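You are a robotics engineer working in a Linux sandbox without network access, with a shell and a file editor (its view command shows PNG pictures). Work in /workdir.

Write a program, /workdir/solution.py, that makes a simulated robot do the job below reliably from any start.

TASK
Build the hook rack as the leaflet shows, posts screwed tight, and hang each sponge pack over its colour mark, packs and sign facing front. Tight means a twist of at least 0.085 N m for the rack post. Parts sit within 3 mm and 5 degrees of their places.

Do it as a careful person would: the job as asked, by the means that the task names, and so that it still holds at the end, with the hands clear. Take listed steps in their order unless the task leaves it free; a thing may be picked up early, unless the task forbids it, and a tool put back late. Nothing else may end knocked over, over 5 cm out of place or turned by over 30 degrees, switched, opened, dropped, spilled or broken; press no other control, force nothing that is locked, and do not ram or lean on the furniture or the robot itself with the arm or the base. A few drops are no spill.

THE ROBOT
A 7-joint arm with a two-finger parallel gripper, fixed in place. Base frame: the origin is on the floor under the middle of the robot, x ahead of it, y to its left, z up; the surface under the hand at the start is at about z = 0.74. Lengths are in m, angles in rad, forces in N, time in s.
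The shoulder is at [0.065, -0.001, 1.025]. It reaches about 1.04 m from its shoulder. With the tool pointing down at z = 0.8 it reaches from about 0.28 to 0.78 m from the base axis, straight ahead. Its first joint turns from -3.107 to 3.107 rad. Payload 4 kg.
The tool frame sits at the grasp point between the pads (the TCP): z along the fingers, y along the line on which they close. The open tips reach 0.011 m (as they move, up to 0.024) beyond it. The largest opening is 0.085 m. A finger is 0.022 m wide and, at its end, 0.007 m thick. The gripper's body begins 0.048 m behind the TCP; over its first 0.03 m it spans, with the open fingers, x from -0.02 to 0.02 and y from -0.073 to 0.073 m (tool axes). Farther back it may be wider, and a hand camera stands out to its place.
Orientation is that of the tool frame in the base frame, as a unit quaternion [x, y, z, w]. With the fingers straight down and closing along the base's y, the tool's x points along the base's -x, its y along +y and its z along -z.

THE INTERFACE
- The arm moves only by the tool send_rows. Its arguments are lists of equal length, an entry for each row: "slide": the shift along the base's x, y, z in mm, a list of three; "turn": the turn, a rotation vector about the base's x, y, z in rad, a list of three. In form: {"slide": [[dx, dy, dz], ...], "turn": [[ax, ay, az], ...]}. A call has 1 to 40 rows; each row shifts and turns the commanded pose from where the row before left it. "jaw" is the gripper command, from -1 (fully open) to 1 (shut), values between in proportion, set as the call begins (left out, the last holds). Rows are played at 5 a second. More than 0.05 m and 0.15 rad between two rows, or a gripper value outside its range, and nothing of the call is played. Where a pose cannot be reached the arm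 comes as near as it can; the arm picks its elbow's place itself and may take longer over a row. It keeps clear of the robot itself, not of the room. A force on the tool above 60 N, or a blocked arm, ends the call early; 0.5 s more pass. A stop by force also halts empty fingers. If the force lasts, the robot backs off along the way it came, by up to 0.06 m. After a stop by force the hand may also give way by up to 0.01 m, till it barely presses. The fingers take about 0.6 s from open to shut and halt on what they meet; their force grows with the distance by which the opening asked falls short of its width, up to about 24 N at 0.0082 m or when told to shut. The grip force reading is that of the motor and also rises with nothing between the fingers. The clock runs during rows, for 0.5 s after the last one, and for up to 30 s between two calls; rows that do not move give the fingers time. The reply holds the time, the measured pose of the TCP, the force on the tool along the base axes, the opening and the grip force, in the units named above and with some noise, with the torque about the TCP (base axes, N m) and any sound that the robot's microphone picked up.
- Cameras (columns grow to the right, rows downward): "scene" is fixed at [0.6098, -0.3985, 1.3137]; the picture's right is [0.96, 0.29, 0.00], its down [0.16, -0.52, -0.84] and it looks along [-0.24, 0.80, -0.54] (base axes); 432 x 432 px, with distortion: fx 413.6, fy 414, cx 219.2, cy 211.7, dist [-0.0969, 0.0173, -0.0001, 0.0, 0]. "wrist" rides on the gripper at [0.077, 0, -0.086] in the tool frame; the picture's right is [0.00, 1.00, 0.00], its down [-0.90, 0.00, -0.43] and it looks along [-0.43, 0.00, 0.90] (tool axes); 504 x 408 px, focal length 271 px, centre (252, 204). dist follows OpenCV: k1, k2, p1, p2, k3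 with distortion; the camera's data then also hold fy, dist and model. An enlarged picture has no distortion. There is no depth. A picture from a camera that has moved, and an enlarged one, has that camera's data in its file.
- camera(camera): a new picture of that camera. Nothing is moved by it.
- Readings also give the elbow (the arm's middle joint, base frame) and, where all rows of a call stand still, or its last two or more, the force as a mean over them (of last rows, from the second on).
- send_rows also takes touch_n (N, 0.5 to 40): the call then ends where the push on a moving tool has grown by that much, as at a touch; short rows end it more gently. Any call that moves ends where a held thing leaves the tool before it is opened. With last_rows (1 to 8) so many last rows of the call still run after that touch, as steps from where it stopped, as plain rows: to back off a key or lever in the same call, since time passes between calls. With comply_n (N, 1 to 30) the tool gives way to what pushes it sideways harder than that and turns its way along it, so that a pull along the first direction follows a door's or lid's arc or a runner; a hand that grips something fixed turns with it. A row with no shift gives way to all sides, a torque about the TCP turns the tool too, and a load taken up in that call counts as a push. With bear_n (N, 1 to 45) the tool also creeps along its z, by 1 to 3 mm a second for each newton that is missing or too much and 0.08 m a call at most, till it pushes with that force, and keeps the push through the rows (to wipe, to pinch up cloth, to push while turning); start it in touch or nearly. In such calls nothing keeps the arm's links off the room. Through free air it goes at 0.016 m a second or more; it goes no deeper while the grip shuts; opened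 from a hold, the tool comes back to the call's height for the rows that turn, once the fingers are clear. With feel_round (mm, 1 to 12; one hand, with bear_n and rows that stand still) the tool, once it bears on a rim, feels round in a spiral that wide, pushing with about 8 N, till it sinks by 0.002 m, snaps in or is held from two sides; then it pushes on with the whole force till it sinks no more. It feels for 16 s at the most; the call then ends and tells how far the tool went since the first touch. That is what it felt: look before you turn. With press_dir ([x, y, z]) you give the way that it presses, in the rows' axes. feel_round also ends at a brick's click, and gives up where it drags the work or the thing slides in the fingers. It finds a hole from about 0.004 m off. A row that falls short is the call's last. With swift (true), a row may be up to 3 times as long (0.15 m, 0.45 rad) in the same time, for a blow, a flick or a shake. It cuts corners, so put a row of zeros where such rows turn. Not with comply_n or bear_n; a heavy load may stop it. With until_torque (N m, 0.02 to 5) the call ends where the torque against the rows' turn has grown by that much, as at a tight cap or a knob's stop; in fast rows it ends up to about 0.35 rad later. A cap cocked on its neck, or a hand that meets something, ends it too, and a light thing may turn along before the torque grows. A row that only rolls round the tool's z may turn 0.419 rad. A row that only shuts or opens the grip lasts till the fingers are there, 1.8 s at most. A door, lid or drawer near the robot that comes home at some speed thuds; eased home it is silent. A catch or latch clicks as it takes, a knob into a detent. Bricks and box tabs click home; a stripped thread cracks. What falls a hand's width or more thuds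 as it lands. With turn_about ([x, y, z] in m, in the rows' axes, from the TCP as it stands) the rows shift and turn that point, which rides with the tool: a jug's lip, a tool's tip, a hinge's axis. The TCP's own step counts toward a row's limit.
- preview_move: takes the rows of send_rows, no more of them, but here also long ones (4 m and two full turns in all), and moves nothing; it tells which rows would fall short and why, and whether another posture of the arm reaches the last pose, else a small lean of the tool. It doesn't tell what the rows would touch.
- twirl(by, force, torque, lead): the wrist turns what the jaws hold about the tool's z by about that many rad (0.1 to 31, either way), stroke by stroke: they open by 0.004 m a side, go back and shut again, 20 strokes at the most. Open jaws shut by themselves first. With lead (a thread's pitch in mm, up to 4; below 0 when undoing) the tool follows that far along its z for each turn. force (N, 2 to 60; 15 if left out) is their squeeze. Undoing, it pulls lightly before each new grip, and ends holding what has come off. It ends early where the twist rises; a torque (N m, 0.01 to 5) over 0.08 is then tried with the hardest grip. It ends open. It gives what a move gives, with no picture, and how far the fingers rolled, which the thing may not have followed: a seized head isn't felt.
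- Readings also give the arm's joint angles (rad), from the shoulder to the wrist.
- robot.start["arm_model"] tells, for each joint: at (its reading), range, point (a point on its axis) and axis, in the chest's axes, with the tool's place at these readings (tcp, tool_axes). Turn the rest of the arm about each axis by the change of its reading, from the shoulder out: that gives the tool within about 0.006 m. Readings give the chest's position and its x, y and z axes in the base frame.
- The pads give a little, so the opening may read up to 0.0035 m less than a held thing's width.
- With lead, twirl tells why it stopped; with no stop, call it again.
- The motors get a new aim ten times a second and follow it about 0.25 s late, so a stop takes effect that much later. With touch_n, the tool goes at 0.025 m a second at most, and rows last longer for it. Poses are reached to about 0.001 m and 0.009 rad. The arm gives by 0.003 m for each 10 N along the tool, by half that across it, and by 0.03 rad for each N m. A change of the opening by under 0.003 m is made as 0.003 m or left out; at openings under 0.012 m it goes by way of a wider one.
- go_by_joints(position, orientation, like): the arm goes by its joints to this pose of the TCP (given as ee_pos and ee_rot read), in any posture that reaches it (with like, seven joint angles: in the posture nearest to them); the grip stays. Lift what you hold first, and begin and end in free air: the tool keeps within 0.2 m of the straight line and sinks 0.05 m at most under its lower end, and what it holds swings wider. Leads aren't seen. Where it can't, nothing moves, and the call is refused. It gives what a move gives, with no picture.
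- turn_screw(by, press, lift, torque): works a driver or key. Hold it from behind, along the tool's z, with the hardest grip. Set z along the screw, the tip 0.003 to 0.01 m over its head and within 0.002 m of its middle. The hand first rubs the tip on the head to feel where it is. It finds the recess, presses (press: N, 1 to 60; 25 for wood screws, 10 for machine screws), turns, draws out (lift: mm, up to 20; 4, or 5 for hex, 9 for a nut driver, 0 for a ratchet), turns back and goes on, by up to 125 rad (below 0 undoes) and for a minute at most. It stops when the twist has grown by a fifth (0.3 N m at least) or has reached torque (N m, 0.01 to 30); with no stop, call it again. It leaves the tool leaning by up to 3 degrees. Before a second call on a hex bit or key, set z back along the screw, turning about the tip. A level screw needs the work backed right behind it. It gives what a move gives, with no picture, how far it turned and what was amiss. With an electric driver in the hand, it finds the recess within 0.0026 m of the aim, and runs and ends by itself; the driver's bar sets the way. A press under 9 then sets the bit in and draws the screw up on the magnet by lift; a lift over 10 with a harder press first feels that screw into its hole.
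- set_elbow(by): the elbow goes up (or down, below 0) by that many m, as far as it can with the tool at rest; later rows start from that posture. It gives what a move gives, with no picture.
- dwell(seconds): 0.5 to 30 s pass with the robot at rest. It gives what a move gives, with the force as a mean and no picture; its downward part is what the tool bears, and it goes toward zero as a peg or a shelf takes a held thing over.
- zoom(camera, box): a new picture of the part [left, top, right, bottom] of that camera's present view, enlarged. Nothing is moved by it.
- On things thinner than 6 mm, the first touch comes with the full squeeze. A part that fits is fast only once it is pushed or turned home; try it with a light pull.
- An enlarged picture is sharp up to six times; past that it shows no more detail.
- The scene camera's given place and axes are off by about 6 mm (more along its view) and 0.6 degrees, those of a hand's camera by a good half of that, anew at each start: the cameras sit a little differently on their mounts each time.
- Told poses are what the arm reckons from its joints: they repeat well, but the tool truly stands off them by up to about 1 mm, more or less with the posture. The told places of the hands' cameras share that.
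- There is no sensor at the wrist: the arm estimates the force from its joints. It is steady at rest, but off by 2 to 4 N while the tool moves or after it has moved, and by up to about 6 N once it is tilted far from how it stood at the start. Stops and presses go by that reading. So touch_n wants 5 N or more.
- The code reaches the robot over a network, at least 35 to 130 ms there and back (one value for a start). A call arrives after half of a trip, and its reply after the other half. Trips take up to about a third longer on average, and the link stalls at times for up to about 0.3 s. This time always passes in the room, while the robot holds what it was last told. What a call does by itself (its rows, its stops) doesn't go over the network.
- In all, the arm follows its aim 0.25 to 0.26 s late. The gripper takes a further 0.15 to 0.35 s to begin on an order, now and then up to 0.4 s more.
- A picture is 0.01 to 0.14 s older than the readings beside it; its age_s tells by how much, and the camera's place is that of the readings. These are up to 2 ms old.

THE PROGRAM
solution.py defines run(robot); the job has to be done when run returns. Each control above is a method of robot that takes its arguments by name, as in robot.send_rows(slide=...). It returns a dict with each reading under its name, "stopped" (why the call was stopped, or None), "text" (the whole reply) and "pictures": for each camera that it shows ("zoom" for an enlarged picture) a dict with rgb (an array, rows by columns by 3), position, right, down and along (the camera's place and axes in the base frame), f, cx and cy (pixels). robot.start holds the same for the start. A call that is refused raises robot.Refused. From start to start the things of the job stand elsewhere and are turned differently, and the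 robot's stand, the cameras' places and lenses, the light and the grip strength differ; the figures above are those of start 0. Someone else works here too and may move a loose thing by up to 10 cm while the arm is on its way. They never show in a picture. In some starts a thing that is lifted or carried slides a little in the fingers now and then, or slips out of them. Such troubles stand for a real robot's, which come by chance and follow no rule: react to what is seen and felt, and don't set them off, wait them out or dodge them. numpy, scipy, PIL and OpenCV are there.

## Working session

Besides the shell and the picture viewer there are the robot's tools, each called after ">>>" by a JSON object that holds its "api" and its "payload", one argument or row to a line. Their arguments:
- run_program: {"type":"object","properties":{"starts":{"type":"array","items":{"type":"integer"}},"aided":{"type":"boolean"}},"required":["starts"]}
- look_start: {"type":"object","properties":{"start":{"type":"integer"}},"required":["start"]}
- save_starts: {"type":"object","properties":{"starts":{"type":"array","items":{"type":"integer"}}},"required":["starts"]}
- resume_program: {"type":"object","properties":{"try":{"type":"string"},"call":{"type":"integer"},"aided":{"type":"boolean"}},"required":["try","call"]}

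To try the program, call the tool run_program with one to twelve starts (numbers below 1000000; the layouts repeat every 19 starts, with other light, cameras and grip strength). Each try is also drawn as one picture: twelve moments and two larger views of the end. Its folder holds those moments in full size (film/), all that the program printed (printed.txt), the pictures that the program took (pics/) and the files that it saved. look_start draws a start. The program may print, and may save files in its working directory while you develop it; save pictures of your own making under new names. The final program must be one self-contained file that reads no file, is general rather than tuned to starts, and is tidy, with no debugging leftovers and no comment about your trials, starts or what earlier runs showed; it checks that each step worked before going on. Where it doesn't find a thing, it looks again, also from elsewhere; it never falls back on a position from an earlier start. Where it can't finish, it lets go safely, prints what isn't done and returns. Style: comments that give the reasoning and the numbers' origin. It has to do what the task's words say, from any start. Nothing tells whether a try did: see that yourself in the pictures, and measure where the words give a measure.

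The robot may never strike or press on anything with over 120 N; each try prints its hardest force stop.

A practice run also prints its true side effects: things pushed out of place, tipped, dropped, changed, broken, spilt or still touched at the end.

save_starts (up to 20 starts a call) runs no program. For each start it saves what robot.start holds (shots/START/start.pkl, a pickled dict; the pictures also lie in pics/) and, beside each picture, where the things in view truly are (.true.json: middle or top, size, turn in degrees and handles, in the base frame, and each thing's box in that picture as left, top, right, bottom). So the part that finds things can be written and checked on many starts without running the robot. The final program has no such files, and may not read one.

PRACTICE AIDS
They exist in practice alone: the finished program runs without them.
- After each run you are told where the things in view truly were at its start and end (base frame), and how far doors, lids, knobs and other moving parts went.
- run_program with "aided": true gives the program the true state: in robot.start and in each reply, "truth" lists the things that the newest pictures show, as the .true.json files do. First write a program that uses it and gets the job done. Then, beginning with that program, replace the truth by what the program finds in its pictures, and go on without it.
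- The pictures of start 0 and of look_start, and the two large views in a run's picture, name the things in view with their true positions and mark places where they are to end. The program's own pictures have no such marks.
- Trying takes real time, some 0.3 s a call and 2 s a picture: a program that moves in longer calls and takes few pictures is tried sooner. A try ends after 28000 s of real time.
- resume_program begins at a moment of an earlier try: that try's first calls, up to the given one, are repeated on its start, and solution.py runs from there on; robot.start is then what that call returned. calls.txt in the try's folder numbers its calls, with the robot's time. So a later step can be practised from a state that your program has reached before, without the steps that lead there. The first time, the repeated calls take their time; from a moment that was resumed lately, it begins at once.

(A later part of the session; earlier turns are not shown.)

```bash
cd /workdir && cat src/h_job.py
```

```text
# ---------------------------------------------------------------- the job

class Slot:
    """A place in the rack for one part, which comes down into it from a height.

    The part is in once it is no more than slack short of its place.
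    """

    def __init__(self, name, kind, place, height=0.0, slack=2.0):
        self.name, self.kind, self.place, self.height, self.slack = name, kind, place, height, slack
        self.offers = PACK_OFFERS if kind is PACKS else OFFERS


# Where a part won't go on, it is offered again this far aside (mm, mm, degrees), as the fits are close.
OFFERS = [shift(x, y) @ turn(Z * yaw * DEG) for x, y, yaw in (
    (0, 0, 0), (0, 0.8, 0), (0, -0.8, 0), (1.3, 0, 0), (-1.3, 0, 0), (0, 0, 0.5), (0, 0, -0.5), (0, 1.8, 0), (0, -1.8, 0))]
# For a pack its hook is taken to dip and swivel by these degrees: earlier packs tip the bar by up to 3.
PACK_OFFERS = [turn((dip * DEG, 0, yaw * DEG)) for dip, yaw in ((1.2, 0), (3.2, 0), (-0.8, 0), (1.2, 2), (1.2, -2), (5, 0))]
BAR_Y, BAR_Z = STUDS[0][1], PLATE + SHOULDER + 0.5
HOOKS_Z = BAR_Z + NOTCH_FLOOR + ROD_Z
SIDES = ("left", "middle", "right")
PACK_Y = -34.0  # the leaflet's view from above has the packs this far in front of the bar
# In the leaflet's order. Each part starts about 10 mm above whatever it goes onto.
# A post sinks onto its stud only as far as the thread's start, about 5 mm above the plate.
SLOTS = ([Slot(f"{side} post", POSTS, shift(x, y, PLATE), 22, 7.5) for side, (x, y) in zip(SIDES[::2], STUDS)]
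         + [Slot("bar", BARS, shift(0, BAR_Y, BAR_Z), 47, 5)]
         + [Slot(f"{side} hook", HOOKS, shift(x, BAR_Y, BAR_Z + NOTCH_FLOOR), 32, 2.2) for side, x in zip(SIDES, MARKS)]
         + [Slot(f"{side} pack", PACKS, shift(x, BAR_Y + PACK_Y, BAR_Z + NOTCH_FLOOR + ROD_Z - 6 - HOLE_Z), 0, 4)
            for side, x in zip(SIDES, MARKS)]
         + [Slot("sign", SIGNS, shift(0, BAR_Y, BAR_Z + BAR_HEIGHT), 29, 6)])
HOOK_SAG = 3 * DEG  # the play of its saddle lets a hook dip by this much
PRESS = 14      # N: with what a part is pushed home; the pads hold about twice that
RELEASE = 8     # how much wider than a part the fingers open to let it go
TWIST = 0.15    # N m: well over the 0.085 asked for, as the wrist only estimates it
REACH = 695     # how far from its first axis the arm can hold a post upright over a stud
SETBACKS = 8    # the job is given up after so many in a row


class Job:
    def __init__(self, robot):
        self.robot, self.arm = robot, Arm(robot)
        self.scene, self.mark_colours, self.surveyed = None, None, False
        self.held, self.grip, self.hold = None, None, None  # the part, how it is held, its pose in the tool
        self.setbacks = 0

    # ------------------------------------------------------------ getting about

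    def body(self):
        shape = hand(round(self.arm.opening))
        return shape + self.held.kind.shape.moved(self.hold) if self.held else shape

    def play(self, poses, **options):
        stopped = self.arm.play(poses, **options)
        if stopped:
            raise Trouble(f"the arm stopped: {stopped}")

    def move(self, goal, speed=20, **options):
        self.play(glide(self.arm.tool, goal, speed), **options)

    def ways(self, goal):
        """Ways up, across and down to a pose, the lowest first, as the arguments for each leg's glide.

        A part is rather carried round things than high over them, as long as it stays over the table.
        """
        arm = self.arm

        def raised(T, height, upright):
            T = pose((*T[:2, 3], max(T[2, 3], height)), tool_axes(tool_yaw(T)) if upright else T[:3, :3])
            return T if arm.strain(T) < 1.5 else arm.within_reach(T, T[:3, 3])

        lowest, halfway = max(arm.tool[2, 3], goal[2, 3]), (arm.tool + goal)[:3, 3] / 2
        aside = unit(np.cross((goal - arm.tool)[:3, 3], Z))
        bows = [by * aside for by in (0, 50, -50, 100, -100, 150, -150)
                if by == 0 or self.held and self.scene.on_table(halfway + by * aside)]
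        for height, upright in itertools.product([0, *np.arange(lowest, max(lowest, 1100) + 90, 30)], (False, True)):
            up, over = (raised(T, height, upright) if height else T for T in (arm.tool, goal))
            spin = wrap(tool_yaw(over) - tool_yaw(up))
            for spin, bow in itertools.product((spin, spin - np.copysign(FULL, spin)), bows):
                yield [(arm.tool, up), (up, over, spin, bow), (over, goal)]

    def travel(self, goal):
        """Go to a pose by the lowest way that passes well clear of everything."""
        arm, body = self.arm, self.body()
        if arm.flipped and not self.held:
            LOG('flipped', arm.reply['joint angles'])
            arm.unwind()
        points = self.scene.obstacles(self.held) if self.scene else np.zeros((0, 3))
        ends = [(T[:3, 3], min(8, clearance(points, body, T) - 1.5)) for T in (arm.tool, goal)]
        if ends[1][1] < 0:
            raise Trouble("there is no room for the hand")

        def clear(T):
            # Near its ends a way may be as tight as they are.
            wanted = min(20, *(room + max(0, np.linalg.norm(T[:3, 3] - end) - 90) / 4 for end, room in ends))
            return clearance(points, body, T) >= wanted

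        for legs in self.ways(goal):
            poses = [T for a, b, *more in legs for T in glide(a, b, 25, *more)]
            if all(map(clear, poses)) and arm.can_follow(poses[1:]):
                self.play([T for a, b, *more in legs for T in glide(a, b, 30 if self.held else 45, *more)])
                arm.raise_elbow()
                if np.linalg.norm((arm.tool - goal)[:3, 3]) > 30:  #DBG
                    LOG('missed', (arm.tool - goal)[:3, 3], rotvec(arm.tool @ inv(goal)), arm.reply['joint angles'])  #DBG
                return
        raise Trouble("no clear way for the hand")

    def reach(self, goal):
        """Travel to a pose that has to be met closely."""
        arm = self.arm
        self.travel(goal)
        if np.linalg.norm((arm.tool - goal)[:3, 3]) > 2:  # as when it set out pressing on something
            self.move(goal, 8, touch_n=10)
        if np.linalg.norm((arm.tool - goal)[:3, 3]) > 4 or np.linalg.norm(rotvec(arm.tool @ inv(goal))) > 0.04:
            LOG('missed', (arm.tool - goal)[:3, 3], rotvec(arm.tool @ inv(goal)), arm.reply['joint angles'])
            raise Trouble("the arm fell short of a pose")

    def look_from(self, point, out, aside, up, pitch=15, yaw=0):
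        """Bring the camera to a place given from a point, as the robot faces it.

        If there is no room or reach for that, it goes higher, and then nearer to the robot.
        """
        azimuth = bearing(point - self.arm.shoulder)
        points, body = self.scene.obstacles(self.held), self.body()
        for nearer, more in itertools.product((0, 70, 140, 210), range(0, 200, 20)):
            eye = point + (out - nearer) * heading(azimuth) + aside * heading(azimuth + HALF / 2) + (up + more) * Z
            T = self.arm.viewpoint(eye, azimuth + yaw * DEG, pitch)
            if self.arm.strain(T) < np.inf and clearance(points, body, T) > 25:
                return self.travel(T)
        raise Trouble("no room to look from")

    # ------------------------------------------------------------ finding things

    def prepare(self):
        """Find the base, calibrate the camera on it, and survey the table."""
        arm = self.arm
        start = arm.azimuth(arm.tool)
        arm.unwind()
        arm.jaws(85)
        for radius, swing in itertools.product((520, 620, 430), (-20, -40, 0, -60, 20, -80, 40, 60)):
            azimuth = start + swing * DEG
            self.travel(arm.viewpoint(arm.shoulder * [1, 1, 0] + radius * heading(azimuth) + 1180 * Z, azimuth, 22))
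            base = find_base(arm.picture())
            if base is not None:
                break
        else:
            raise Trouble("the base is nowhere to be seen")
        self.scene = scene = Scene(base)
        views, close = [], []
        # From this high the hand clears the posts, and on the robot's side it clears the leaflet.
        marks = apply(base, np.vstack(BASE.drawn)[:, :3])
        for out, aside, pitch, yaw in ((-130, 0, 25, 0), (-20, 150, 0, 80), (-20, -90, 35, 80), (60, 0, 0, 0),
                                       (-20, -150, 0, -80), (-20, 90, 35, -80)):
            self.look_from(marks.mean(0), out, aside, 320, pitch, yaw)
            views.append(arm.picture())
            close.append(arm.close_up(marks))
        arm.mount, scene.base, score = calibrate(close, arm.close_up(apply(arm.tool, Shape(pads(arm.opening)).corners)), base)
        LOG('mount', arm.mount[:3, 3], rotvec(arm.mount) * 1000, desc(scene.base), score)
        if score < 0.5:
            raise Trouble("the camera's calibration doesn't fit")
        for view in views:
            view.remount(arm.mount)
        scene.table_colour = table_colour(views, scene.base)
        self.mark_colours = [hue(views, apply(scene.base, circle((x, MARK_Y, PLATE), 6)[:, :3])) for x in MARKS]
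        self.survey(views)
        self.surveyed = True

    def survey(self, views=(), shift_by=0):
        """Look over the whole table; shift_by moves the viewpoints, to see past what hid something."""
        scene, views = self.scene, list(views)
        centre = scene.base[:3, 3]
        self.arm.jaws(85)
        for out, aside, pitch in ((20, 280, 18), (20, 0, 18), (20, -280, 18), (-190, -260, 20), (-190, 0, 15), (-190, 260, 20)):
            self.look_from(centre, out + shift_by / 2, aside + shift_by, 400, pitch)
            views.append(self.arm.mosaic())
        middle = pose((*centre[:2], TABLE)) @ turn(Z * bearing(centre - self.arm.shoulder)) @ shift(x=-30)
        half = (340, 520)
        if scene.leaflet is None:
            field = Field(views, middle, half, scene.table_colour, 4)
            field.explain(BASE, scene.base, flat=True)
            guess = field.search(LEAFLET_FOOT, turn(-Z * 135 * DEG), 1, HALF / 2)[0]  # it faces the robot
            scene.leaflet = fit(LEAFLET_FOOT, guess, views, (5, 5, 0.5, 0.3, 0.3, 2), (4, 2, 1))[0]
        field = scene.take_stock(views, middle, half)
        scene.clutter = field.clutter()
        if scene.complete and all(thing.score > 0.9 * thing.kind.sure for thing in scene.loose):
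            scene.strangers = scene.clutter
        scene.note_ground(field.grid[field.top])

    def find_rack(self):
        """Look for the base again after it has moved."""
        arm, scene, views = self.arm, self.scene, []
        arm.jaws(85)
        for aside in (-110, 110):
            self.look_from(scene.base[:3, 3], -60, aside, 400)
            views.append(arm.picture())
        for base in (B for B in map(find_base, views) if B is not None):
            scene.move_rack(pose((*base[:2, 3], scene.base[2, 3])) @ turn(Z * bearing(base[:3, 0])))
        scene.remeasure_rack(views, 3)
        self.survey(views)

    def close_ups(self, thing, extra=False):
        """Whole and enlarged pictures of a thing, from its left and right."""
        arm, whole, close = self.arm, [], []
        if arm.opening < 80:
            arm.jaws(85)
        side = np.sign(np.cross(thing.middle - arm.shoulder, arm.tool[:3, 3] - thing.middle)[2]) or 1
        for out, aside, pitch in [(-60, 90 * side, 15), (-60, -90 * side, 15)] + [(90, 0, 0)] * extra:
            self.look_from(thing.middle, out, aside, 220, pitch)
            whole.append(arm.picture())
            close.append(arm.close_up(thing.solid.corners))
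        return whole, close

    def face(self, thing, views):
        """Tell a part's front from its back; if these views don't, by looking squarely at its faces."""
        arm, others = self.arm, self.scene.others(thing)
        thing.read_print(views, others)
        normal = apply(turn(-Z * bearing(thing.middle - arm.shoulder)), thing.pose[:3, 1])
        for out, aside, _ in sorted([170 * normal, -170 * normal], key=lambda v: v[0]):
            if not thing.faced:
                self.look_from(thing.middle, out, aside, 220, 15 - out / 7)
                thing.read_print([arm.close_up(thing.solid.corners)], others)

    def candidates(self, slot):
        """The loose parts that could go into a slot: one that is nearly in it, else upright and plain ones first."""
        things = [t for t in self.scene.loose if t.kind is slot.kind]
        if slot.kind is PACKS:
            wanted = MARKS.index(round(slot.place[0, 3]))
            things = [t for t in things if np.argmax(np.array(self.mark_colours) @ t.colour) == wanted]
        return sorted(things, key=lambda t: (t.snags, not self.nearly_in(t, slot), t.pose[2, 2] < 0.9, -t.score))

    def nearly_in(self, thing, slot):
        off = inv(self.scene.base @ slot.place) @ thing.pose
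        return (thing.kind is not POSTS and np.linalg.norm(off[:3, 3]) < 35
                and min(np.linalg.norm(rotvec(off @ turn(Z * spin))) for spin in thing.kind.spins) < 25 * DEG)

    def confirm(self, thing, again):
        """Measure a loose part closely. If it isn't there, search round its place. Tells whether it is known now."""
        scene = self.scene
        whole, close = self.close_ups(thing, extra=again)
        others = scene.others(thing)
        now = thing.remeasured(close, others, closely=True)
        LOG('close', thing.kind.name, desc(now.pose), round(now.score, 2), (now.middle - thing.middle))
        if now.score > thing.kind.sure and scene.possible(now):
            thing.pose, thing.score = now.pose, now.score
            if not thing.faced:
                self.face(thing, close)
            return thing.faced
        scene.loose.remove(thing)
        scene.mirages += [thing] * (again and thing.score > 0)
        self.search_round(thing.middle, whole)
        return False

    def search_round(self, point, views):
        patch = pose((*point[:2], TABLE)) @ turn(Z * bearing(point - self.arm.shoulder))
        self.scene.take_stock(views, patch, (170, 170), leaning=True)

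    def hunt(self, attempt):
        """Look for missing parts all over the table, and closely at whatever unknown thing is new there."""
        self.survey(shift_by=(0, 70, -70)[attempt % 3])
        for heap in self.scene.new_heaps():
            if not self.scene.complete:
                self.search_round(heap, self.close_ups(Thing(PACKS, pose((*heap[:2], TABLE))), extra=True)[0])
        self.check_doubts()

    def locate(self, slot):
        """A loose part for a slot, measured closely just now."""
        self.scene.mirages.clear()
        for attempt in range(7):
            if not self.candidates(slot) or attempt == 4:
                self.hunt(attempt + self.setbacks)
            for thing in self.candidates(slot)[:1]:
                if self.confirm(thing, attempt > 0):
                    return thing
        raise Trouble(f"no {slot.kind.name} is to be found")

    # ------------------------------------------------------------ planning a grip

    def route(self, slot, offer=np.eye(4)):
< truncated lines 280-443 >
...ot self.holding():
            raise Trouble(f"the {kind.name} has slipped out of the fingers")
        T = arm.tool @ self.hold
        view = arm.close_up(apply(T, kind.shape.corners))
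        pads, closing = apply(arm.tool, (0, 0, fingertip(arm.opening) - 8)), arm.tool[:3, 1]
        axes = frame(closing, 0.05 * arm.tool[:3, 2] - Z)
        guesses = [pose(slide * axes[:, 1]) @ turn(closing * swivel * DEG, pads) @ T
                   for slide in (0, 4, 8) for swivel in (0, -5, 5)]
        T, score = best_fit(kind.shape, guesses, [view], (0.25, 3, 0.3, 0.5, 0.5, 4), (3, 1.5, 0.7, 0.4),
                            self.scene.others(self.held), axes, pads)
        D = inv(arm.tool) @ T @ self.grip.tool  #DBG
        LOG('hold', apply(D, Z * (fingertip(arm.opening) - 8)) - Z * (fingertip(arm.opening) - 8), rotvec(D) / DEG, round(score, 2))
        if score < 0.65 * kind.sure:
            raise Trouble(f"the {kind.name} doesn't lie in the fingers as it should")
        self.hold = inv(arm.tool) @ T
        return view

    def follow(self, route, force=7):
        """Take the held part slowly along a route, up to a touch. Gives the tool poses that it passed."""
        arm = self.arm
        tools = [arm.tool] + [P @ inv(self.hold) for P in route]
        poses = [T for a, b in zip(tools, tools[1:]) for T in glide(a, b, 3)]
        arm.play(poses, touch_n=force)
        return poses[:1 + np.argmin([np.linalg.norm((T - arm.tool)[:3, 3]) for T in poses])]

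    def let_go(self):
        arm, thing = self.arm, self.held
        thing.pose, self.held = arm.tool @ self.hold, None
        arm.jaws(self.grip.width + RELEASE)
        self.move(arm.drawn_back(arm.tool, thing.kind.back), 8)

    def set_down(self, route):
        """Lower the held part onto the table. The route's end is aimed past, as only a touch is sure."""
        self.measure_hold()
        self.follow([route[0], shift(z=-0.5) @ route[-1]], 5)
        self.let_go()

    def park(self, thing, fitting=(), keep_free=()):
        """Move a part to a free place, for when it is in the way or no grip takes it straight to its slot.

        Best is a place from which one of the fitting grips takes it. Else it should be one from which it can
        be stood up, by a grip within 50 degrees of its top, or, if it is past level, be taken at all.
        """
        for rest in self.rests(thing):
            turning = [grip for grip in thing.kind.grips if grip.tool[2, 2] < -0.64 or rest[2, 2] < -0.1]
            for onward in (fitting, turning):
                plan = onward and self.plan(thing, self.parking(thing, rest, onward, keep_free), False)
                if plan:
                    grip, start, route = plan
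                    self.pick(thing, grip, start)
                    self.carry(route[0])
                    thing.score = 1.0  # the first choice among its like from now on
                    self.set_down(route)
                    return True
        thing.snags += 1
        return False

    def clear_round(self, points, within, without=None):
        """Park the loose part that lies nearest to some points. Tells whether there was one, and it has gone."""
        thing = self.scene.neighbour(points, within, without)
        return thing is not None and (not self.confirm(thing, False) or self.park(thing, keep_free=[points]))

    def free_hand(self):
        """Leave the hand empty and clear after a setback."""
        arm, thing = self.arm, self.held
        if self.holding():
            tool, points = inv(self.hold), self.scene.obstacles(thing)
            for rest in self.rests(thing):
                routes = [[P @ turn(Z * spin) for P in route]
                          for route in self.parking(thing, rest, thing.kind.grips) for spin in thing.kind.spins]
                _, route = self.first_clear(thing.kind, tool, self.ranked(tool, routes), points,
                                            arm.opening, arm.opening + RELEASE)
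                if route:
                    self.reach(route[0] @ tool)
                    break
            self.follow([shift(z=TABLE - arm.tool[2, 3]) @ arm.tool @ self.hold], 5)
            self.let_go()
            # It may have slid far in the fingers, so its height is better told by the table.
            thing.pose = shift(z=TABLE - thing.solid.corners[:, 2].min()) @ thing.pose
            return
        if thing:  # it has dropped, so it is first looked for on the table below
            T = arm.tool @ self.hold
            self.held, thing.pose = None, pose((*T[:2, 3], TABLE)) @ turn(Z * bearing(T[:3, 0])) @ thing.kind.rests[0][0]
            thing.faced, thing.score = not thing.kind.front, 0.0
            arm.jaws(self.grip.gap)
        arm.move(arm.drawn_back(arm.tool, 60), 10)

    def check_doubts(self):
        """Look closely at the parts that have dropped, or that matched only weakly from afar."""
        for _ in range(5):
            doubtful = [t for t in self.scene.loose if t.kind.holds and t.score < 0.9 * t.kind.sure]
            if doubtful:
                self.confirm(min(doubtful, key=lambda thing: thing.score), True)

    def regain(self):
        """Find all loose parts again, before the hand comes near one unawares."""
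        self.check_doubts()
        if not self.scene.complete:
            self.hunt(self.setbacks)

    # ------------------------------------------------------------ fitting a part

    def farthest_stud(self, base):
        return max(np.linalg.norm((apply(base, (*stud, 0)) - self.arm.shoulder)[:2]) for stud in STUDS)

    def fetch_base(self):
        """Draw the base nearer, by as little as lets the upright hand reach over both studs with ease."""
        arm, scene = self.arm, self.scene
        # Two fingertips behind its far edge steer it like a wheelbarrow.
        far = np.sign((scene.base[:3, 3] - arm.shoulder) @ scene.base[:3, 1])
        goals = [scene.base @ turn(Z * yaw * DEG / 2) @ shift(y=-far * way) @ turn(Z * yaw * DEG / 2)
                 for way in range(10, 47, 4) for yaw in sorted(range(-12, 13, 2), key=abs)]
        goal = min(goals, key=lambda B: max(self.farthest_stud(B), REACH - 30))
        for _ in range(4):
            self.clear_round(apply(goal, BASE.cloud), 12)
        if scene.neighbour(apply(goal, BASE.cloud), 3, None):
            raise Trouble("a part lies in the base's way")
        arm.jaws(70)
        points = scene.obstacles()
        tools = [pose((0, far * (BASE.corners[:, 1].max() + 11), 3), frame(turn(X * far * lean * DEG)[:3, :3] @ -Z, side * X))
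                 @ shift(z=-fingertip(70)) for lean in (0, 6, 12, 18) for side in (1, -1)]
        behind = scene.base @ shift(y=far * 8)
        tool = min(tools, key=lambda T: arm.strain(shift(z=30) @ behind @ T) + abs(arm.posture(behind @ T)[3]) / 5
                   + 9 * (clearance(points, hand(70), behind @ T) < 1))
        self.reach(shift(z=30) @ behind @ tool)
        self.move(behind @ tool, 4, touch_n=8)
        # It takes up to 20 N to slide the base.
        arm.play(glide(arm.tool, scene.base @ tool, 3) + glide(scene.base @ tool, goal @ tool, 3), touch_n=36)
        scene.adrift = True
        self.move(pose(far * 6 * goal[:3, 1]) @ arm.tool, 4)
        self.move(shift(z=30) @ arm.tool, 10)
        self.find_rack()
        if self.farthest_stud(scene.base) > REACH:
            raise Trouble("the base is still too far away")

    def install(self, slot):
        scene = self.scene
        for _ in range(5):
            thing = self.locate(slot)
            # A part that is on already, but not in its place, needs only the route's last step.
            first = -2 if self.nearly_in(thing, slot) else 0
            route = self.route(slot)[first:]
            plan = self.plan(thing, [route], True)
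            if plan:
                break
            # Another part may lie in its slot's way, or it may have to be set down better, or be hemmed in.
            cloud = thing.kind.shape.cloud[::4]
            if not (self.clear_round(np.vstack([apply(P, cloud) for P in route]), 8, thing)
                    or self.park(thing, self.fitting_grips(thing, route))
                    or self.clear_round(apply(thing.pose, cloud), 60, thing)):
                raise Trouble(f"there is no way to grip the {thing.kind.name}")
        else:
            raise Trouble(f"no grip takes the {thing.kind.name} to its place")
        grip, start, route = plan
        spin = inv(self.route(slot)[-1]) @ route[-1]
        self.pick(thing, grip, start)
        if first:
            self.follow(route[:1], 14)
        else:
            self.carry(route[0])
        self.insert(slot, first, spin)
        self.let_go()
        scene.loose.remove(thing)
        thing.pose, scene.fitted[slot.name] = self.route(slot)[-1], thing
        whole, close = self.close_ups(thing)
        scene.remeasure_rack(whole, 2)
        if not self.check(slot, close):
            raise Trouble(f"the {slot.name} isn't in its place")

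    def insert(self, slot, first, spin):
        """Bring the held part from the start of its route into its slot."""
        arm, thing = self.arm, self.held

        def short_of(P):
            if not self.holding():
                return 0.0  # it may well have dropped into its place, which the check will show
            self.measure_hold()
            return np.linalg.norm((arm.tool @ self.hold - P)[:3, 3])

        for offer in slot.offers:
            view = self.measure_hold()
            thing.pose = arm.tool @ self.hold
            self.scene.remeasure_rack([view, arm.picture()], 1)
            route = [P @ spin for P in self.route(slot, offer)[first:]]
            passed = self.follow(route)
            short = short_of(route[-1])
            LOG('short', round(short, 2), np.linalg.norm((arm.tool - route[-1] @ inv(self.hold))[:3, 3]).round(2), arm.force)
            # One that is on but rubs is pushed. Pressing on the rings also levels the bar on the posts' shoulders.
            if (slot.kind in (BARS, SIGNS) or short > slot.slack) and short < slot.height - 15 and self.holding():
                self.follow([shift(z=-3) @ route[-1]], PRESS)
                short = short_of(route[-1])
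                LOG('pushed', round(short, 2), arm.force)
            if short < slot.slack and (slot.kind is not POSTS or self.screw(short)):
                return
            arm.play(passed[::-1])
        raise Trouble(f"the {slot.name} won't go on")

    def screw(self, short):
        """Screw the held post down by that much. Tells whether it came tight on the plate."""
        arm, start = self.arm, self.arm.tool
        for _ in range(3):  # the thread has about seven turns, and a call makes about four
            stopped = arm.note(self.robot.twirl(by=31, force=20, torque=TWIST, lead=1.25))
            LOG("twirl", arm.reply["time_s"], round(start[2, 3] - arm.tool[2, 3], 2), short, arm.reply["torque"], arm.reply["text"].split("chest axes")[1][54:].replace("\n", "; "))
            if stopped:
                return True
        arm.jaws(0)
        return False

    def in_place(self, slot, views, margin):
        """Whether the views show a fitted part in its place. Gives that, and the part as measured."""
        scene, thing = self.scene, self.scene.fitted[slot.name]
        place = scene.base @ slot.place @ turn(X * HOOK_SAG * (slot.kind is HOOKS))
        now = thing.remeasured(views, scene.others(thing), closely=True)
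        off = now.middle - apply(place, slot.kind.middle)
        turned = (angle_between(now.pose[:3, 2], Z) if slot.kind is POSTS
                  else np.linalg.norm(rotvec(inv(place) @ now.pose)))
        D = inv(place) @ now.pose  #DBG
        LOG('CHECK', slot.name, off @ place[:3, :3], rotvec(D) / DEG, round(np.linalg.norm(off), 1), round(now.score, 2), self.arm.reply['time_s'])
        # A little inside the 3 mm and 5 degrees that are allowed. Heights are harder to measure from above.
        return (now.score > 0.8 * slot.kind.sure / margin and np.hypot(*off[:2]) < 2.6 * margin
                and abs(off[2]) < 3 * margin and turned < 4.4 * DEG * margin), now

    def check(self, slot, views, margin=1.0):
        """Measure a fitted part. If a second look also shows it out of place, it counts as loose again."""
        scene, thing = self.scene, self.scene.fitted[slot.name]
        hangs = slot.kind in (HOOKS, PACKS)
        # The others have been felt to sit on their pins, whose play is finer than what pictures tell.
        margin = margin if hangs else 2.0
        good, now = self.in_place(slot, views, margin)
        if not good:
            good, now = self.in_place(slot, self.close_ups(thing, extra=True)[1], margin)
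        if hangs or not good:
            thing.pose, thing.score = now.pose, now.score
        if not good:
            scene.loose.append(scene.fitted.pop(slot.name))
        return good

    def inspect(self):
        """Look the finished rack over, as later steps may have upset earlier ones."""
        scene, views = self.scene, []
        middle = apply(scene.base, (0, 0, BAR_Z - 20))
        corners = np.vstack([thing.solid.corners for thing in scene.fitted.values()])
        for aside in (-110, 0, 110):
            self.look_from(middle, -90, aside, 230, 20)
            views.append(self.arm.close_up(corners))
        scene.remeasure_rack(views, 1)
        # The parts now hide each other, so they are measured less finely than when they were fitted.
        upset = [slot.name for slot in SLOTS if not self.check(slot, views, 1.25 if slot.kind is PACKS else 1.6)]
        if upset:
            raise Trouble(f"no longer in place: {', '.join(upset)}")

    def undone(self):
        return [slot for slot in SLOTS if not self.scene or slot.name not in self.scene.fitted]

    def build(self):
        """Do the job, starting afresh from the first open step after each setback. Tells whether it is done."""
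        most, last = 0, self.setbacks  # the most parts that were fitted yet, and the count of setbacks by then
        while self.setbacks < last + SETBACKS:
            try:
                if self.setbacks:
                    self.free_hand()
                if not self.surveyed:
                    self.prepare()
                if self.scene.adrift:
                    self.find_rack()
                self.regain()
                if not self.scene.fitted and self.farthest_stud(self.scene.base) > REACH:
                    self.fetch_base()
                for slot in self.undone():
                    SNAP(self, SLOTS.index(slot))
                    self.install(slot)
                    if len(self.scene.fitted) > most:
                        most, last = len(self.scene.fitted), self.setbacks
                self.inspect()
                return True
            except (Trouble, self.robot.Refused) as trouble:
                LOG('TROUBLE', trouble)
                self.setbacks += 1
        return False
```

```bash
cd /workdir && sed -n 276,446p src/h_job.py
```

```text
    # ------------------------------------------------------------ planning a grip

    def route(self, slot, offer=np.eye(4)):
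        """The poses through which a part goes into its slot."""
        place = self.scene.base @ slot.place
        if slot.kind is not PACKS:
            return [shift(z=slot.height) @ place @ offer, place @ offer]
        # The hole follows the hook's rod over its bent tip, and then sinks onto it. The rod dips
        # under the pack, which takes it 1 mm toward the bar.
        hook = self.scene.fitted[slot.name.replace("pack", "hook")].pose @ offer
        holes = apply(hook, [np.array(HOOK_TIP) - 26 * Y, np.array(HOOK_TIP) - 6 * Y, HOOK_TIP,
                             (0, BEND_Y, ROD_Z), (0, PACK_Y - 1, ROD_Z), (0, PACK_Y - 1, ROD_Z - 2.7)])
        return [pose(hole - HOLE_Z * Z, place[:3, :3]) for hole in holes]

    def ranked(self, tool, routes):
        """The routes that the arm can take a part along with the tool at that pose on it, the easiest first."""
        arm, costs = self.arm, []
        for route in routes:
            first, last = route[0] @ tool, route[-1] @ tool
            if last[2, 2] < 0.1:  # the hand doesn't come from below
                costs.append((max(map(arm.strain, (first, last, last @ shift(z=-LEAST_BACK))))
                              + abs(arm.posture(last)[3]) / 5 + 2 * (1 + last[2, 2]), route))
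        return sorted((c for c in costs if c[0] < 8), key=lambda c: c[0])

    @staticmethod
    def first_clear(kind, tool, ranked, points, shut, opened):
        """The first of these routes that has room for the hand, also as it opens and draws back."""
        for cost, route in ranked[:40]:
            tools = [P @ tool for P in route]
            if (all(clearance(points, hand(round(shut)), T) > 1.5 for T in tools[::-1])
                    and all(clearance(points, hand(round(opened)), tools[-1] @ shift(z=-back)) > 2
                            for back in np.linspace(0, kind.back, 6))):
                return cost, route
        return np.inf, None

    def plan(self, thing, routes, fitting):
        """The easiest grip that takes a part from where it lies along one of the routes.

        Gives the grip, the part's pose as it is to be gripped, and the route; or None.
        """
        if not routes:
            return None
        kind, points = thing.kind, self.scene.obstacles(thing)
        spins = [turn(Z * spin) for spin in kind.spins]
        starts = [[thing.pose @ S] for S in spins]
        routes = [[P @ S for P in route] for route in routes for S in spins]
        options = []
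        for grip in (grip for grip in kind.grips if grip.fits or not fitting):
            cost, start = self.first_clear(kind, grip.take, self.ranked(grip.take, starts), points, grip.width, grip.gap)
            options.append((grip.cost + cost, grip, start))
        best, least = None, np.inf
        for cost, grip, start in sorted(options, key=lambda option: option[0]):
            if cost >= least - 0.3:  # no better one is to come, or hardly
                break
            more, route = self.first_clear(kind, grip.tool, self.ranked(grip.tool, routes), points,
                                           grip.width, grip.width + RELEASE)
            if cost + more < least:
                best, least = (grip, start[0], route), cost + more
        LOG('plan', kind.name, fitting, round(least, 2), best and (best[0].width, best[0].gap, best[0].take[:3, 2].round(2), np.array(self.arm.posture(best[1] @ best[0].take)), np.array(self.arm.posture(best[2][-1] @ best[0].tool))))
        return best

    def free_places(self, thing, rest, points):
        """For each turn about the vertical, the places on the table that are roomy and near, the best first."""
        scene, kind, origin = self.scene, thing.kind, self.arm.shoulder * [1, 1, 0] + TABLE * Z
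        azimuth, tree = bearing(scene.base[:3, 3] - origin), cKDTree(points[:, :2])
        spots = np.array([origin + radius * heading(azimuth + swing)
                          for radius in range(300, 660, 20) for swing in np.arange(-400, 400, 20) / radius])
        spots = spots[scene.on_table(spots)]
        outline = np.vstack([kind.shape.corners[::2], kind.shape.cloud[::len(kind.shape.cloud) // 50]])
        for yaw in [0] if kind is POSTS and rest[2, 2] > 0.9 else np.arange(12) * FULL / 12:
            turned = turn(Z * yaw) @ shift(*-apply(rest, kind.middle)[:2]) @ rest
            covered = (spots[:, None] + apply(turned, outline))[..., :2]
            room = tree.query(covered)[0].min(1).clip(0, 45) * scene.on_table(covered).all(1)
            chosen = []
            for i in np.argsort(np.linalg.norm(spots - thing.middle, axis=1) / 20 - room):
                if room[i] > 12 and all(np.linalg.norm(spots[i] - other) > 45 for other in chosen):
                    chosen.append(spots[i])
            yield [pose(spot) @ turned for spot in chosen[:30]]

    def places_at_posts(self, rest, points):
        """For each post, the poses all round it in which the sign leans on it like a ladder."""
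        rest = turn(Z * HALF * (rest[1, 2] < 0)) @ rest
        gap = apply(rest, SIGN.corners)[:, 1].max() + 8.5  # from the post's axis; the shaft's radius is 7
        for post in (thing for thing in self.scene.fitted.values() if thing.kind is POSTS):
            places = [pose((*post.pose[:2, 3], TABLE)) @ turn(Z * yaw) @ shift(x, -gap) @ rest
                      for x in (-20, 20, -45, 45) for yaw in np.arange(36) * FULL / 36]
            yield [P for P in places if self.scene.on_table(apply(P, SIGN.corners)).all()
                   and clearance(points, SIGN, P) > 0.8]

    def parking(self, thing, rest, onward, keep_free=()):
        """Routes down to places on the table at which one of the onward grips can take the part with ease."""
        arm, kind, points = self.arm, thing.kind, np.vstack([self.scene.obstacles(thing), *keep_free])
        toppled = inv(rest) @ kind.rests[1][0] if kind is BARS and -0.8 < rest[2, 2] < -0.3 else np.eye(4)
        tools = [(toppled @ turn(Z * spin) @ grip.take, grip.gap) for grip in onward for spin in kind.spins]
        tools = [(tool, gap) for tool, gap in tools if (rest @ tool)[2, 2] < -0.55]

        def handy(P):
            return any(arm.strain(P @ tool) < 0.5 and clearance(points, hand(round(gap)), P @ tool) > 2.5
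                       for tool, gap in tools)

        propped = kind is SIGNS and 0.5 < rest[2, 2] < 0.8
        lists = list(self.places_at_posts(rest, points) if propped else self.free_places(thing, rest, points))
        return [[shift(z=25) @ P, P] for places in lists
                for P in itertools.islice(filter(handy, places), 72 // len(lists))]

    def fitting_grips(self, thing, route):
        """The grips with which a part could go along a route, were it to lie right for them."""
        kind, points = thing.kind, self.scene.obstacles(thing)
        routes = [[P @ turn(Z * spin) for P in route] for spin in kind.spins]
        return [grip for grip in kind.grips if grip.fits and self.first_clear(
            kind, grip.tool, self.ranked(grip.tool, routes), points, grip.width, grip.width + RELEASE)[1]]

    def rests(self, thing):
        """The ways to set a part down: upright if possible, else more so than it lies, else as it lies."""
        kind, as_it_lies = thing.kind, pose(axes=thing.pose[:3, :3])
        upright, *others = (rest for rest, _ in kind.rests)
        rests = [upright, *(rest for rest in others + kind.props if rest[2, 2] > thing.pose[2, 2] + 0.3),
                 shift(z=-apply(as_it_lies, kind.shape.corners)[:, 2].min()) @ as_it_lies]
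        # A hook is let go just above the table, as the fingertips may reach lower than it does.
        return [shift(z=2.5 * (kind is HOOKS)) @ rest for rest in rests]

    # ------------------------------------------------------------ handling a part

    def squeeze(self):
        """The opening to ask for. A pack is a light carton: 4 mm under its width gives about 7 N."""
        return self.grip.width - 4 if self.held.kind is PACKS else 0

    def holding(self):
        return self.held is not None and self.squeeze() + 1.5 < self.arm.opening < self.grip.width + 3

    def pick(self, thing, grip, start):
        arm, kind = self.arm, thing.kind
        grip.cost += 0.5  # so that another grip gets its turn if this one keeps failing
        arm.jaws(grip.gap)
        self.reach(arm.drawn_back(start @ grip.take, kind.back))
        for back, speed in ((15, 10), (0, 4)):
            # The part may have been moved since it was last seen.
            view = arm.close_up(apply(start, kind.shape.corners))
            others = self.scene.others(thing)
            if len(view.edges(kind.shape, start, others)) > 30:  # else the fingers hide it
                start, score = fit(kind.shape, start, [view], (1.5, 1.5, 0.2, 0.1, 0.1, 1), (2, 1, 0.5), others)
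                LOG('hover', back, desc(start), round(score, 2))
                if score < 0.65 * kind.sure:
                    raise Trouble(f"the {kind.name} isn't where it was")
            self.move(start @ grip.take @ shift(z=-back), speed, touch_n=8)
        self.held, self.grip, self.hold = thing, grip, inv(grip.tool)
        arm.jaws(self.squeeze())
        LOG('closed', arm.opening, arm.reply['grasp_force'], arm.force)
        if not self.holding() or arm.opening < grip.width - 4:
            self.held = None
            arm.jaws(grip.gap)
            raise Trouble(f"the fingers didn't close on the {kind.name}")
        grip.cost -= 0.5

    def carry(self, P):
        """Lift the held part, see how it lies in the fingers, and take it to a pose."""
        self.move(shift(z=30) @ self.arm.tool, 8)
        self.measure_hold()
        self.reach(P @ inv(self.hold))

    def measure_hold(self):
        """See how the part lies in the fingers now.

        Between flat pads it can only slide down and swivel. That matters, as one view tells little of depth.
        """
        arm, kind = self.arm, self.held.kind
        if not self.holding():
            raise Trouble(f"the {kind.name} has slipped out of the fingers")
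        T = arm.tool @ self.hold
        view = arm.close_up(apply(T, kind.shape.corners))
```

```bash
cd /workdir && cat src/a_head.py src/b_shape.py src/c_models.py
```

```text
"""Build the hook rack: posts, notched bar, hooks, sponge packs, sign.

The wrist camera is first calibrated on the rack's base. The parts are then found by matching
models of their edges to its pictures. Each part is measured closely before it is gripped, once
more in the fingers before it is fitted, and again after it has been let go.

Lengths are in mm and angles in rad unless a name or a comment says otherwise. A pose is a
4 x 4 matrix in the robot's base frame.
"""
import itertools
from functools import cached_property, lru_cache

import cv2
import numpy as np
from scipy.optimize import linprog
from scipy.spatial import ConvexHull, cKDTree
from scipy.spatial.transform import Rotation

X, Y, Z = np.eye(3)
DEG = np.pi / 180
TABLE = 740.0  # height of the work surface, as given with the robot


class Trouble(Exception):
    """A step didn't work out. The caller looks afresh and tries again."""


# ---------------------------------------------------------------- poses

def unit(v):
    return v / np.maximum(np.linalg.norm(v, axis=-1, keepdims=True), 1e-9)


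def cross(a, b):
    """As np.cross, which is slow for single vectors."""
    return np.array([a[1] * b[2] - a[2] * b[1], a[2] * b[0] - a[0] * b[2], a[0] * b[1] - a[1] * b[0]])


def pose(place=(0, 0, 0), axes=np.eye(3)):
    T = np.eye(4)
    T[:3, :3], T[:3, 3] = axes, place
    return T


def shift(x=0.0, y=0.0, z=0.0):
    return pose((x, y, z))


def turn(vector, about=(0, 0, 0)):
    """The rotation by a rotation vector about a point."""
    R = cv2.Rodrigues(np.asarray(vector, float))[0]
    return pose(about - R @ about, R)


def rotvec(T):
    return Rotation.from_matrix(T[:3, :3]).as_rotvec()


def inv(T):
    return pose(-T[:3, :3].T @ T[:3, 3], T[:3, :3].T)


def apply(T, points):
    return np.asarray(points, float) @ T[:3, :3].T + T[:3, 3]


def frame(z, y):
    """Axes (as columns) with the given z, and with y as near to the given one as can be."""
    x = unit(np.cross(y, z))
    return np.column_stack([x, np.cross(unit(z), x), unit(z)])


def heading(angle):
    return np.array([np.cos(angle), np.sin(angle), 0.0])


def bearing(v):
    return np.arctan2(v[1], v[0])


def wrap(angle):
    return (angle + np.pi) % (2 * np.pi) - np.pi


def angle_between(a, b):
    return np.arccos(np.clip(unit(a) @ unit(b), -1, 1))


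# ---------------------------------------------------------------- shapes

def box(xs, ys, zs):
    """A solid between the given limits: its pose, its half sizes, and whether it is round."""
    limits = np.sort(np.array([xs, ys, zs], float))
    return pose(limits.mean(1)), np.diff(limits)[:, 0] / 2, False


def rod(a, b, radius):
    """A cylinder from a to b. With a pair for the radius it is a beam of those half sizes."""
    a, b = np.array(a, float), np.array(b, float)
    along = unit(b - a)
    axes = frame(along, np.cross(along, X) if abs(along[0]) < 0.9 else Y)
    half = [*np.broadcast_to(radius, 2), np.linalg.norm(b - a) / 2]
    return pose((a + b) / 2, axes), np.array(half), np.isscalar(radius)


def line(*corners, step=2.5):
    """Samples of a chain of straight edges, as rows of place and direction."""
    rows = []
    for a, b in zip(np.array(corners, float), np.array(corners[1:], float)):
        n = max(1, round(np.linalg.norm(b - a) / step))
        rows += [[*(a + (b - a) * (i + 0.5) / n), *unit(b - a)] for i in range(n)]
    return np.array(rows)


def circle(middle, radius, axis=Z, step=1.5):
    u, v, _ = frame(axis, Y if abs(axis[1]) < 0.9 else X).T
    a = np.linspace(0, 2 * np.pi, max(8, round(2 * np.pi * radius / step)), endpoint=False)[:, None]
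    return np.hstack([middle + radius * (np.cos(a) * u + np.sin(a) * v),
                      np.cos(a) * v - np.sin(a) * u])


class Shape:
    """A union of boxes and cylinders, with further edges (holes, print) drawn on it."""

    def __init__(self, solids, drawn=(), step=2.5):
        self.solids, self.drawn, self.step = list(solids), list(drawn), step
        self.axes = np.array([s[0][:3, :3] for s in solids])
        self.middle = np.array([s[0][:3, 3] for s in solids])
        self.half = np.array([s[1] for s in solids])[:, None]
        self.round = np.array([s[2] for s in solids])[:, None]

    def moved(self, T):
        return Shape([(T @ P, half, is_round) for P, half, is_round in self.solids])

    def __add__(self, other):
        return Shape(self.solids + other.solids)

    def local(self, points):
        return (points - self.middle[:, None]) @ self.axes

    def distance(self, points):
        """How far each point lies outside the shape (below 0: inside)."""
        p = np.abs(self.local(points))
        radial = np.hypot(p[..., 0], p[..., 1])
        p[..., 0] = np.where(self.round, radial, p[..., 0])
        p[..., 1] *= ~self.round
        p -= self.half
        outside = np.maximum(p, 0)
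        deepest = np.maximum(np.maximum(p[..., 0], p[..., 1]), p[..., 2])
        return (np.sqrt(np.einsum("...i,...i", outside, outside)) + np.minimum(deepest, 0)).min(0)

    def hides(self, points, eye, grow):
        """Which points the shape, grown by that much, hides from the eye."""
        p = self.local(points)
        d = self.local(eye[None]) - p + 1e-9
        half = np.maximum(self.half + grow, 0.05)
        a, b = (-half - p) / d, (half - p) / d
        enter, leave = np.minimum(a, b).max(-1), np.maximum(a, b).min(-1)
        dd, pd = (d[..., :2] ** 2).sum(-1), (p[..., :2] * d[..., :2]).sum(-1)
        root = pd ** 2 - dd * ((p[..., :2] ** 2).sum(-1) - half[..., 0] ** 2)
        width = np.sqrt(np.maximum(root, 0))
        enter = np.where(self.round, np.maximum(enter, (-pd - width) / dd), enter)
        leave = np.where(self.round, np.minimum(leave, (-pd + width) / dd), leave)
        return (np.maximum(enter, 0) < np.minimum(leave, 1)).any(0)

    @cached_property
    def corners(self):
        signs = np.array(list(itertools.product((-1, 1), repeat=3)))
        ring = np.array([[*heading(a)[:2], z] for a in np.arange(12) * np.pi / 6 for z in (-1, 1)])
        return np.vstack([apply(P, half * (ring if is_round else signs))
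                          for P, half, is_round in self.solids])

    @cached_property
    def cloud(self):
        """Points over the surface, close enough that no finger fits between them."""
        clouds = []
        for P, half, is_round in self.solids:
            ticks = [np.linspace(-h, h, 2 + int(h / max(self.step, 2))) for h in half]
            p = np.stack(np.meshgrid(*ticks), -1).reshape(-1, 3)
            p = p[(np.abs(p) >= half - 1e-6).any(1)]
            if is_round:
                p[:, :2] *= half[0] / np.maximum(np.hypot(p[:, :1], p[:, 1:2]), half[0])
            clouds.append(apply(P, p))
        return np.vstack(clouds)

    @cached_property
    def creases(self):
        """The edges that don't depend on the viewpoint."""
        rows = []
        for P, half, is_round in self.solids:
            if is_round:
                rows += [circle(apply(P, side * half * Z), half[0], P[:3, 2]) for side in (-1, 1)]
                continue
            for k, a, b in itertools.product(range(3), (-1, 1), (-1, 1)):
                ends = np.roll([[-1, a, b], [1, a, b]], k, axis=1) * half
                rows.append(line(*apply(P, ends), step=self.step))
        edges = np.vstack(rows)
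        # Of eight points round a true edge two or six are inside; round a flat seam four are.
        u = unit(np.cross(edges[:, 3:], [0.31, 0.57, 0.76]))
        v = np.cross(edges[:, 3:], u)
        inside = sum(self.distance(edges[:, :3] + 0.2 * (np.cos(a) * u + np.sin(a) * v)) < 0
                     for a in np.arange(8) * np.pi / 4)
        return np.vstack([edges[(inside != 4) & (inside != 8)], *self.drawn])

    @cached_property
    def spines(self):
        """Samples along the cylinders' axes, as rows of place, direction and radius."""
        rows = [np.zeros((0, 7))]
        for P, half, is_round in self.solids:
            if is_round:
                axis = line(*apply(P, [-half * Z, half * Z]), step=min(self.step, 2.5))
                rows.append(np.column_stack([axis, np.full(len(axis), half[0])]))
        return np.vstack(rows)

    def edges(self, eye):
        """The edges that show from a point, with the cylinders' outlines."""
        place, along, radius = self.spines[:, :3], self.spines[:, 3:6], self.spines[:, 6:]
        aside = unit(np.cross(along, place - eye)) * radius
        edges = np.vstack([self.creases, np.hstack([place + aside, along]),
                           np.hstack([place - aside, along])])
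        return edges[~self.hides(edges[:, :3], eye, -0.2)]


# ---------------------------------------------------------------- the parts and the hand
# Sizes were measured in rectified close-ups. Each part's frame has z up and y to the back, as
# the part sits in the finished rack, and its origin in the middle of the face that it rests on.

PLATE = 12.0                        # thickness of the base
STUDS = ((-125, 35), (125, 35))     # M8, 10 mm high
MARKS = (-70, 0, 70)                # x of the colour marks, and of the notches above them
MARK_Y, MARK_RADIUS = -35, 12.9
SHOULDER, POST_HEIGHT = 120.0, 157.0
BAR_HEIGHT, NOTCH_FLOOR = 18.0, 15.0
ROD_Z, BEND_Y, HOOK_TIP = -13.9, -54.3, (0, -63.1, -8.1)
RAIL = 40.0                         # height of the rail on which the hooks wait in their holder
HOLE_Z = 74.0                       # the 10 mm hole in a pack's tab


def rings(height):
    solids = [rod((x, 0, 0), (x, 0, height), 8.7) for x, _ in STUDS]
    return solids, [circle((x, 0, z), 4.5, step=1) for x, _ in STUDS for z in (0, height)]


def bar_shape():
    solids, drawn = rings(BAR_HEIGHT)
    solids.append(box((-117, 117), (-3, 3), (0, NOTCH_FLOOR)))
    limits = [-117, *[x + side * 11.7 for x in MARKS for side in (-1, 1)], 117]
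    solids += [box(xs, (-3, 3), (NOTCH_FLOOR, BAR_HEIGHT)) for xs in zip(limits[::2], limits[1::2])]
    drawn += [line((x + side * 8.6, -3, NOTCH_FLOOR), (x + side * 8.6, 3, NOTCH_FLOOR), step=1)
              for x in MARKS for side in (-1, 1)]
    return Shape(solids, drawn, step=3)


BASE = Shape([box((-145, 145), (-60, 60), (0, PLATE))]
             + [rod((x, y, PLATE), (x, y, PLATE + 9), 3.9) for x, y in STUDS],
             [circle((x, MARK_Y, PLATE + 0.2), MARK_RADIUS, step=2) for x in MARKS], step=6)
POST = Shape([rod((0, 0, 0), (0, 0, 14), 15), rod((0, 0, 14), (0, 0, SHOULDER), 7),
              rod((0, 0, SHOULDER), (0, 0, 153), 4), rod((0, 0, 153), (0, 0, POST_HEIGHT), 2.5)])
BAR = bar_shape()
SIGN = Shape(rings(18)[0] + [box((-117.7, 117.7), (-2, 2), (4, 51.8))], rings(18)[1], step=4)
HOOK = Shape([box((-8, 8), (-6.3, 6.3), (0, 3)), box((-8, 8), (-6.3, -3.3), (-19, 0)),
              box((-8, 8), (3.3, 6.3), (-19, 0)), rod((0, -6.3, ROD_Z), (0, BEND_Y, ROD_Z), 1.75),
              rod((0, BEND_Y, ROD_Z), HOOK_TIP, 1.75)], step=1.5)
# A pack is 44 x 30 mm, but its rounded edges show 0.4 mm further in.
PACK = Shape([box((-21.6, 21.6), (-14.6, 14.6), (0, 59.7)), box((-17.7, 17.7), (-0.75, 0.75), (59.7, 90))],
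             [circle((0, y, HOLE_Z), 5, Y, step=1.2) for y in (-0.75, 0.75)])
HOLDER = Shape([box((-65, 65), (-35, 20), (0, 12)), box((-65, 65), (-3, 3), (12, RAIL))], step=4)
LEAFLET = Shape([rod((0, 0, 0), (0, 192, 265), (210, 1))], step=6)
LEAFLET_FOOT = Shape([rod((0, 0, 0), (0, 58, 80), (210, 1))], step=6)  # what pictures of the table show of it


def fingertip(opening):
    """How far the tips reach beyond the TCP: 11 mm when open, more as the 57.5 mm links swing in."""
    return np.sqrt(57.5 ** 2 - (opening / 2 - 5.7) ** 2) - 33.0


def pads(opening):
    tip = fingertip(opening)
    return [box((-11, 11), (side * opening / 2, side * (opening / 2 + 7)), (tip - 37.5, tip))
            for side in (-1, 1)]


@lru_cache(None)
def hand(opening):
    """The gripper, its cameras and the wrist in the tool frame, sized from scene pictures."""
    tip, y = fingertip(opening), opening / 2
    solids = pads(opening)
    for s in (-1, 1):
        solids += [box((-7, 7), (s * y, s * (y + 13)), (tip - 37.5, tip - 8)),
                   rod((0, s * (y + 8), tip - 40), (0, s * (y + 25), tip - 52), (14, 7)),
                   rod((0, s * (y + 7.5), tip - 45), (0, s * 13, -77), (20, 6.5)),
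                   rod((0, s * (y + 25), tip - 52), (0, s * (54 + y / 4), -68 - y / 2), (14, 8))]
    return Shape(solids + [box((-20, 20), (-38, 38), (-80, -48)),
                           box((-20, 20), (-60, 60), (-98, -70)),
                           rod((0, 0, -90), (0, 0, -200), 39),
                           rod((0, 0, -200), (0, 0, -360), 46),
                           box((-56, -30), (-16, 16), (-120, -82)),
                           box((35, 98), (-18, 18), (-125, -82)),
                           box((35, 75), (-46, 46), (-165, -138))])
```

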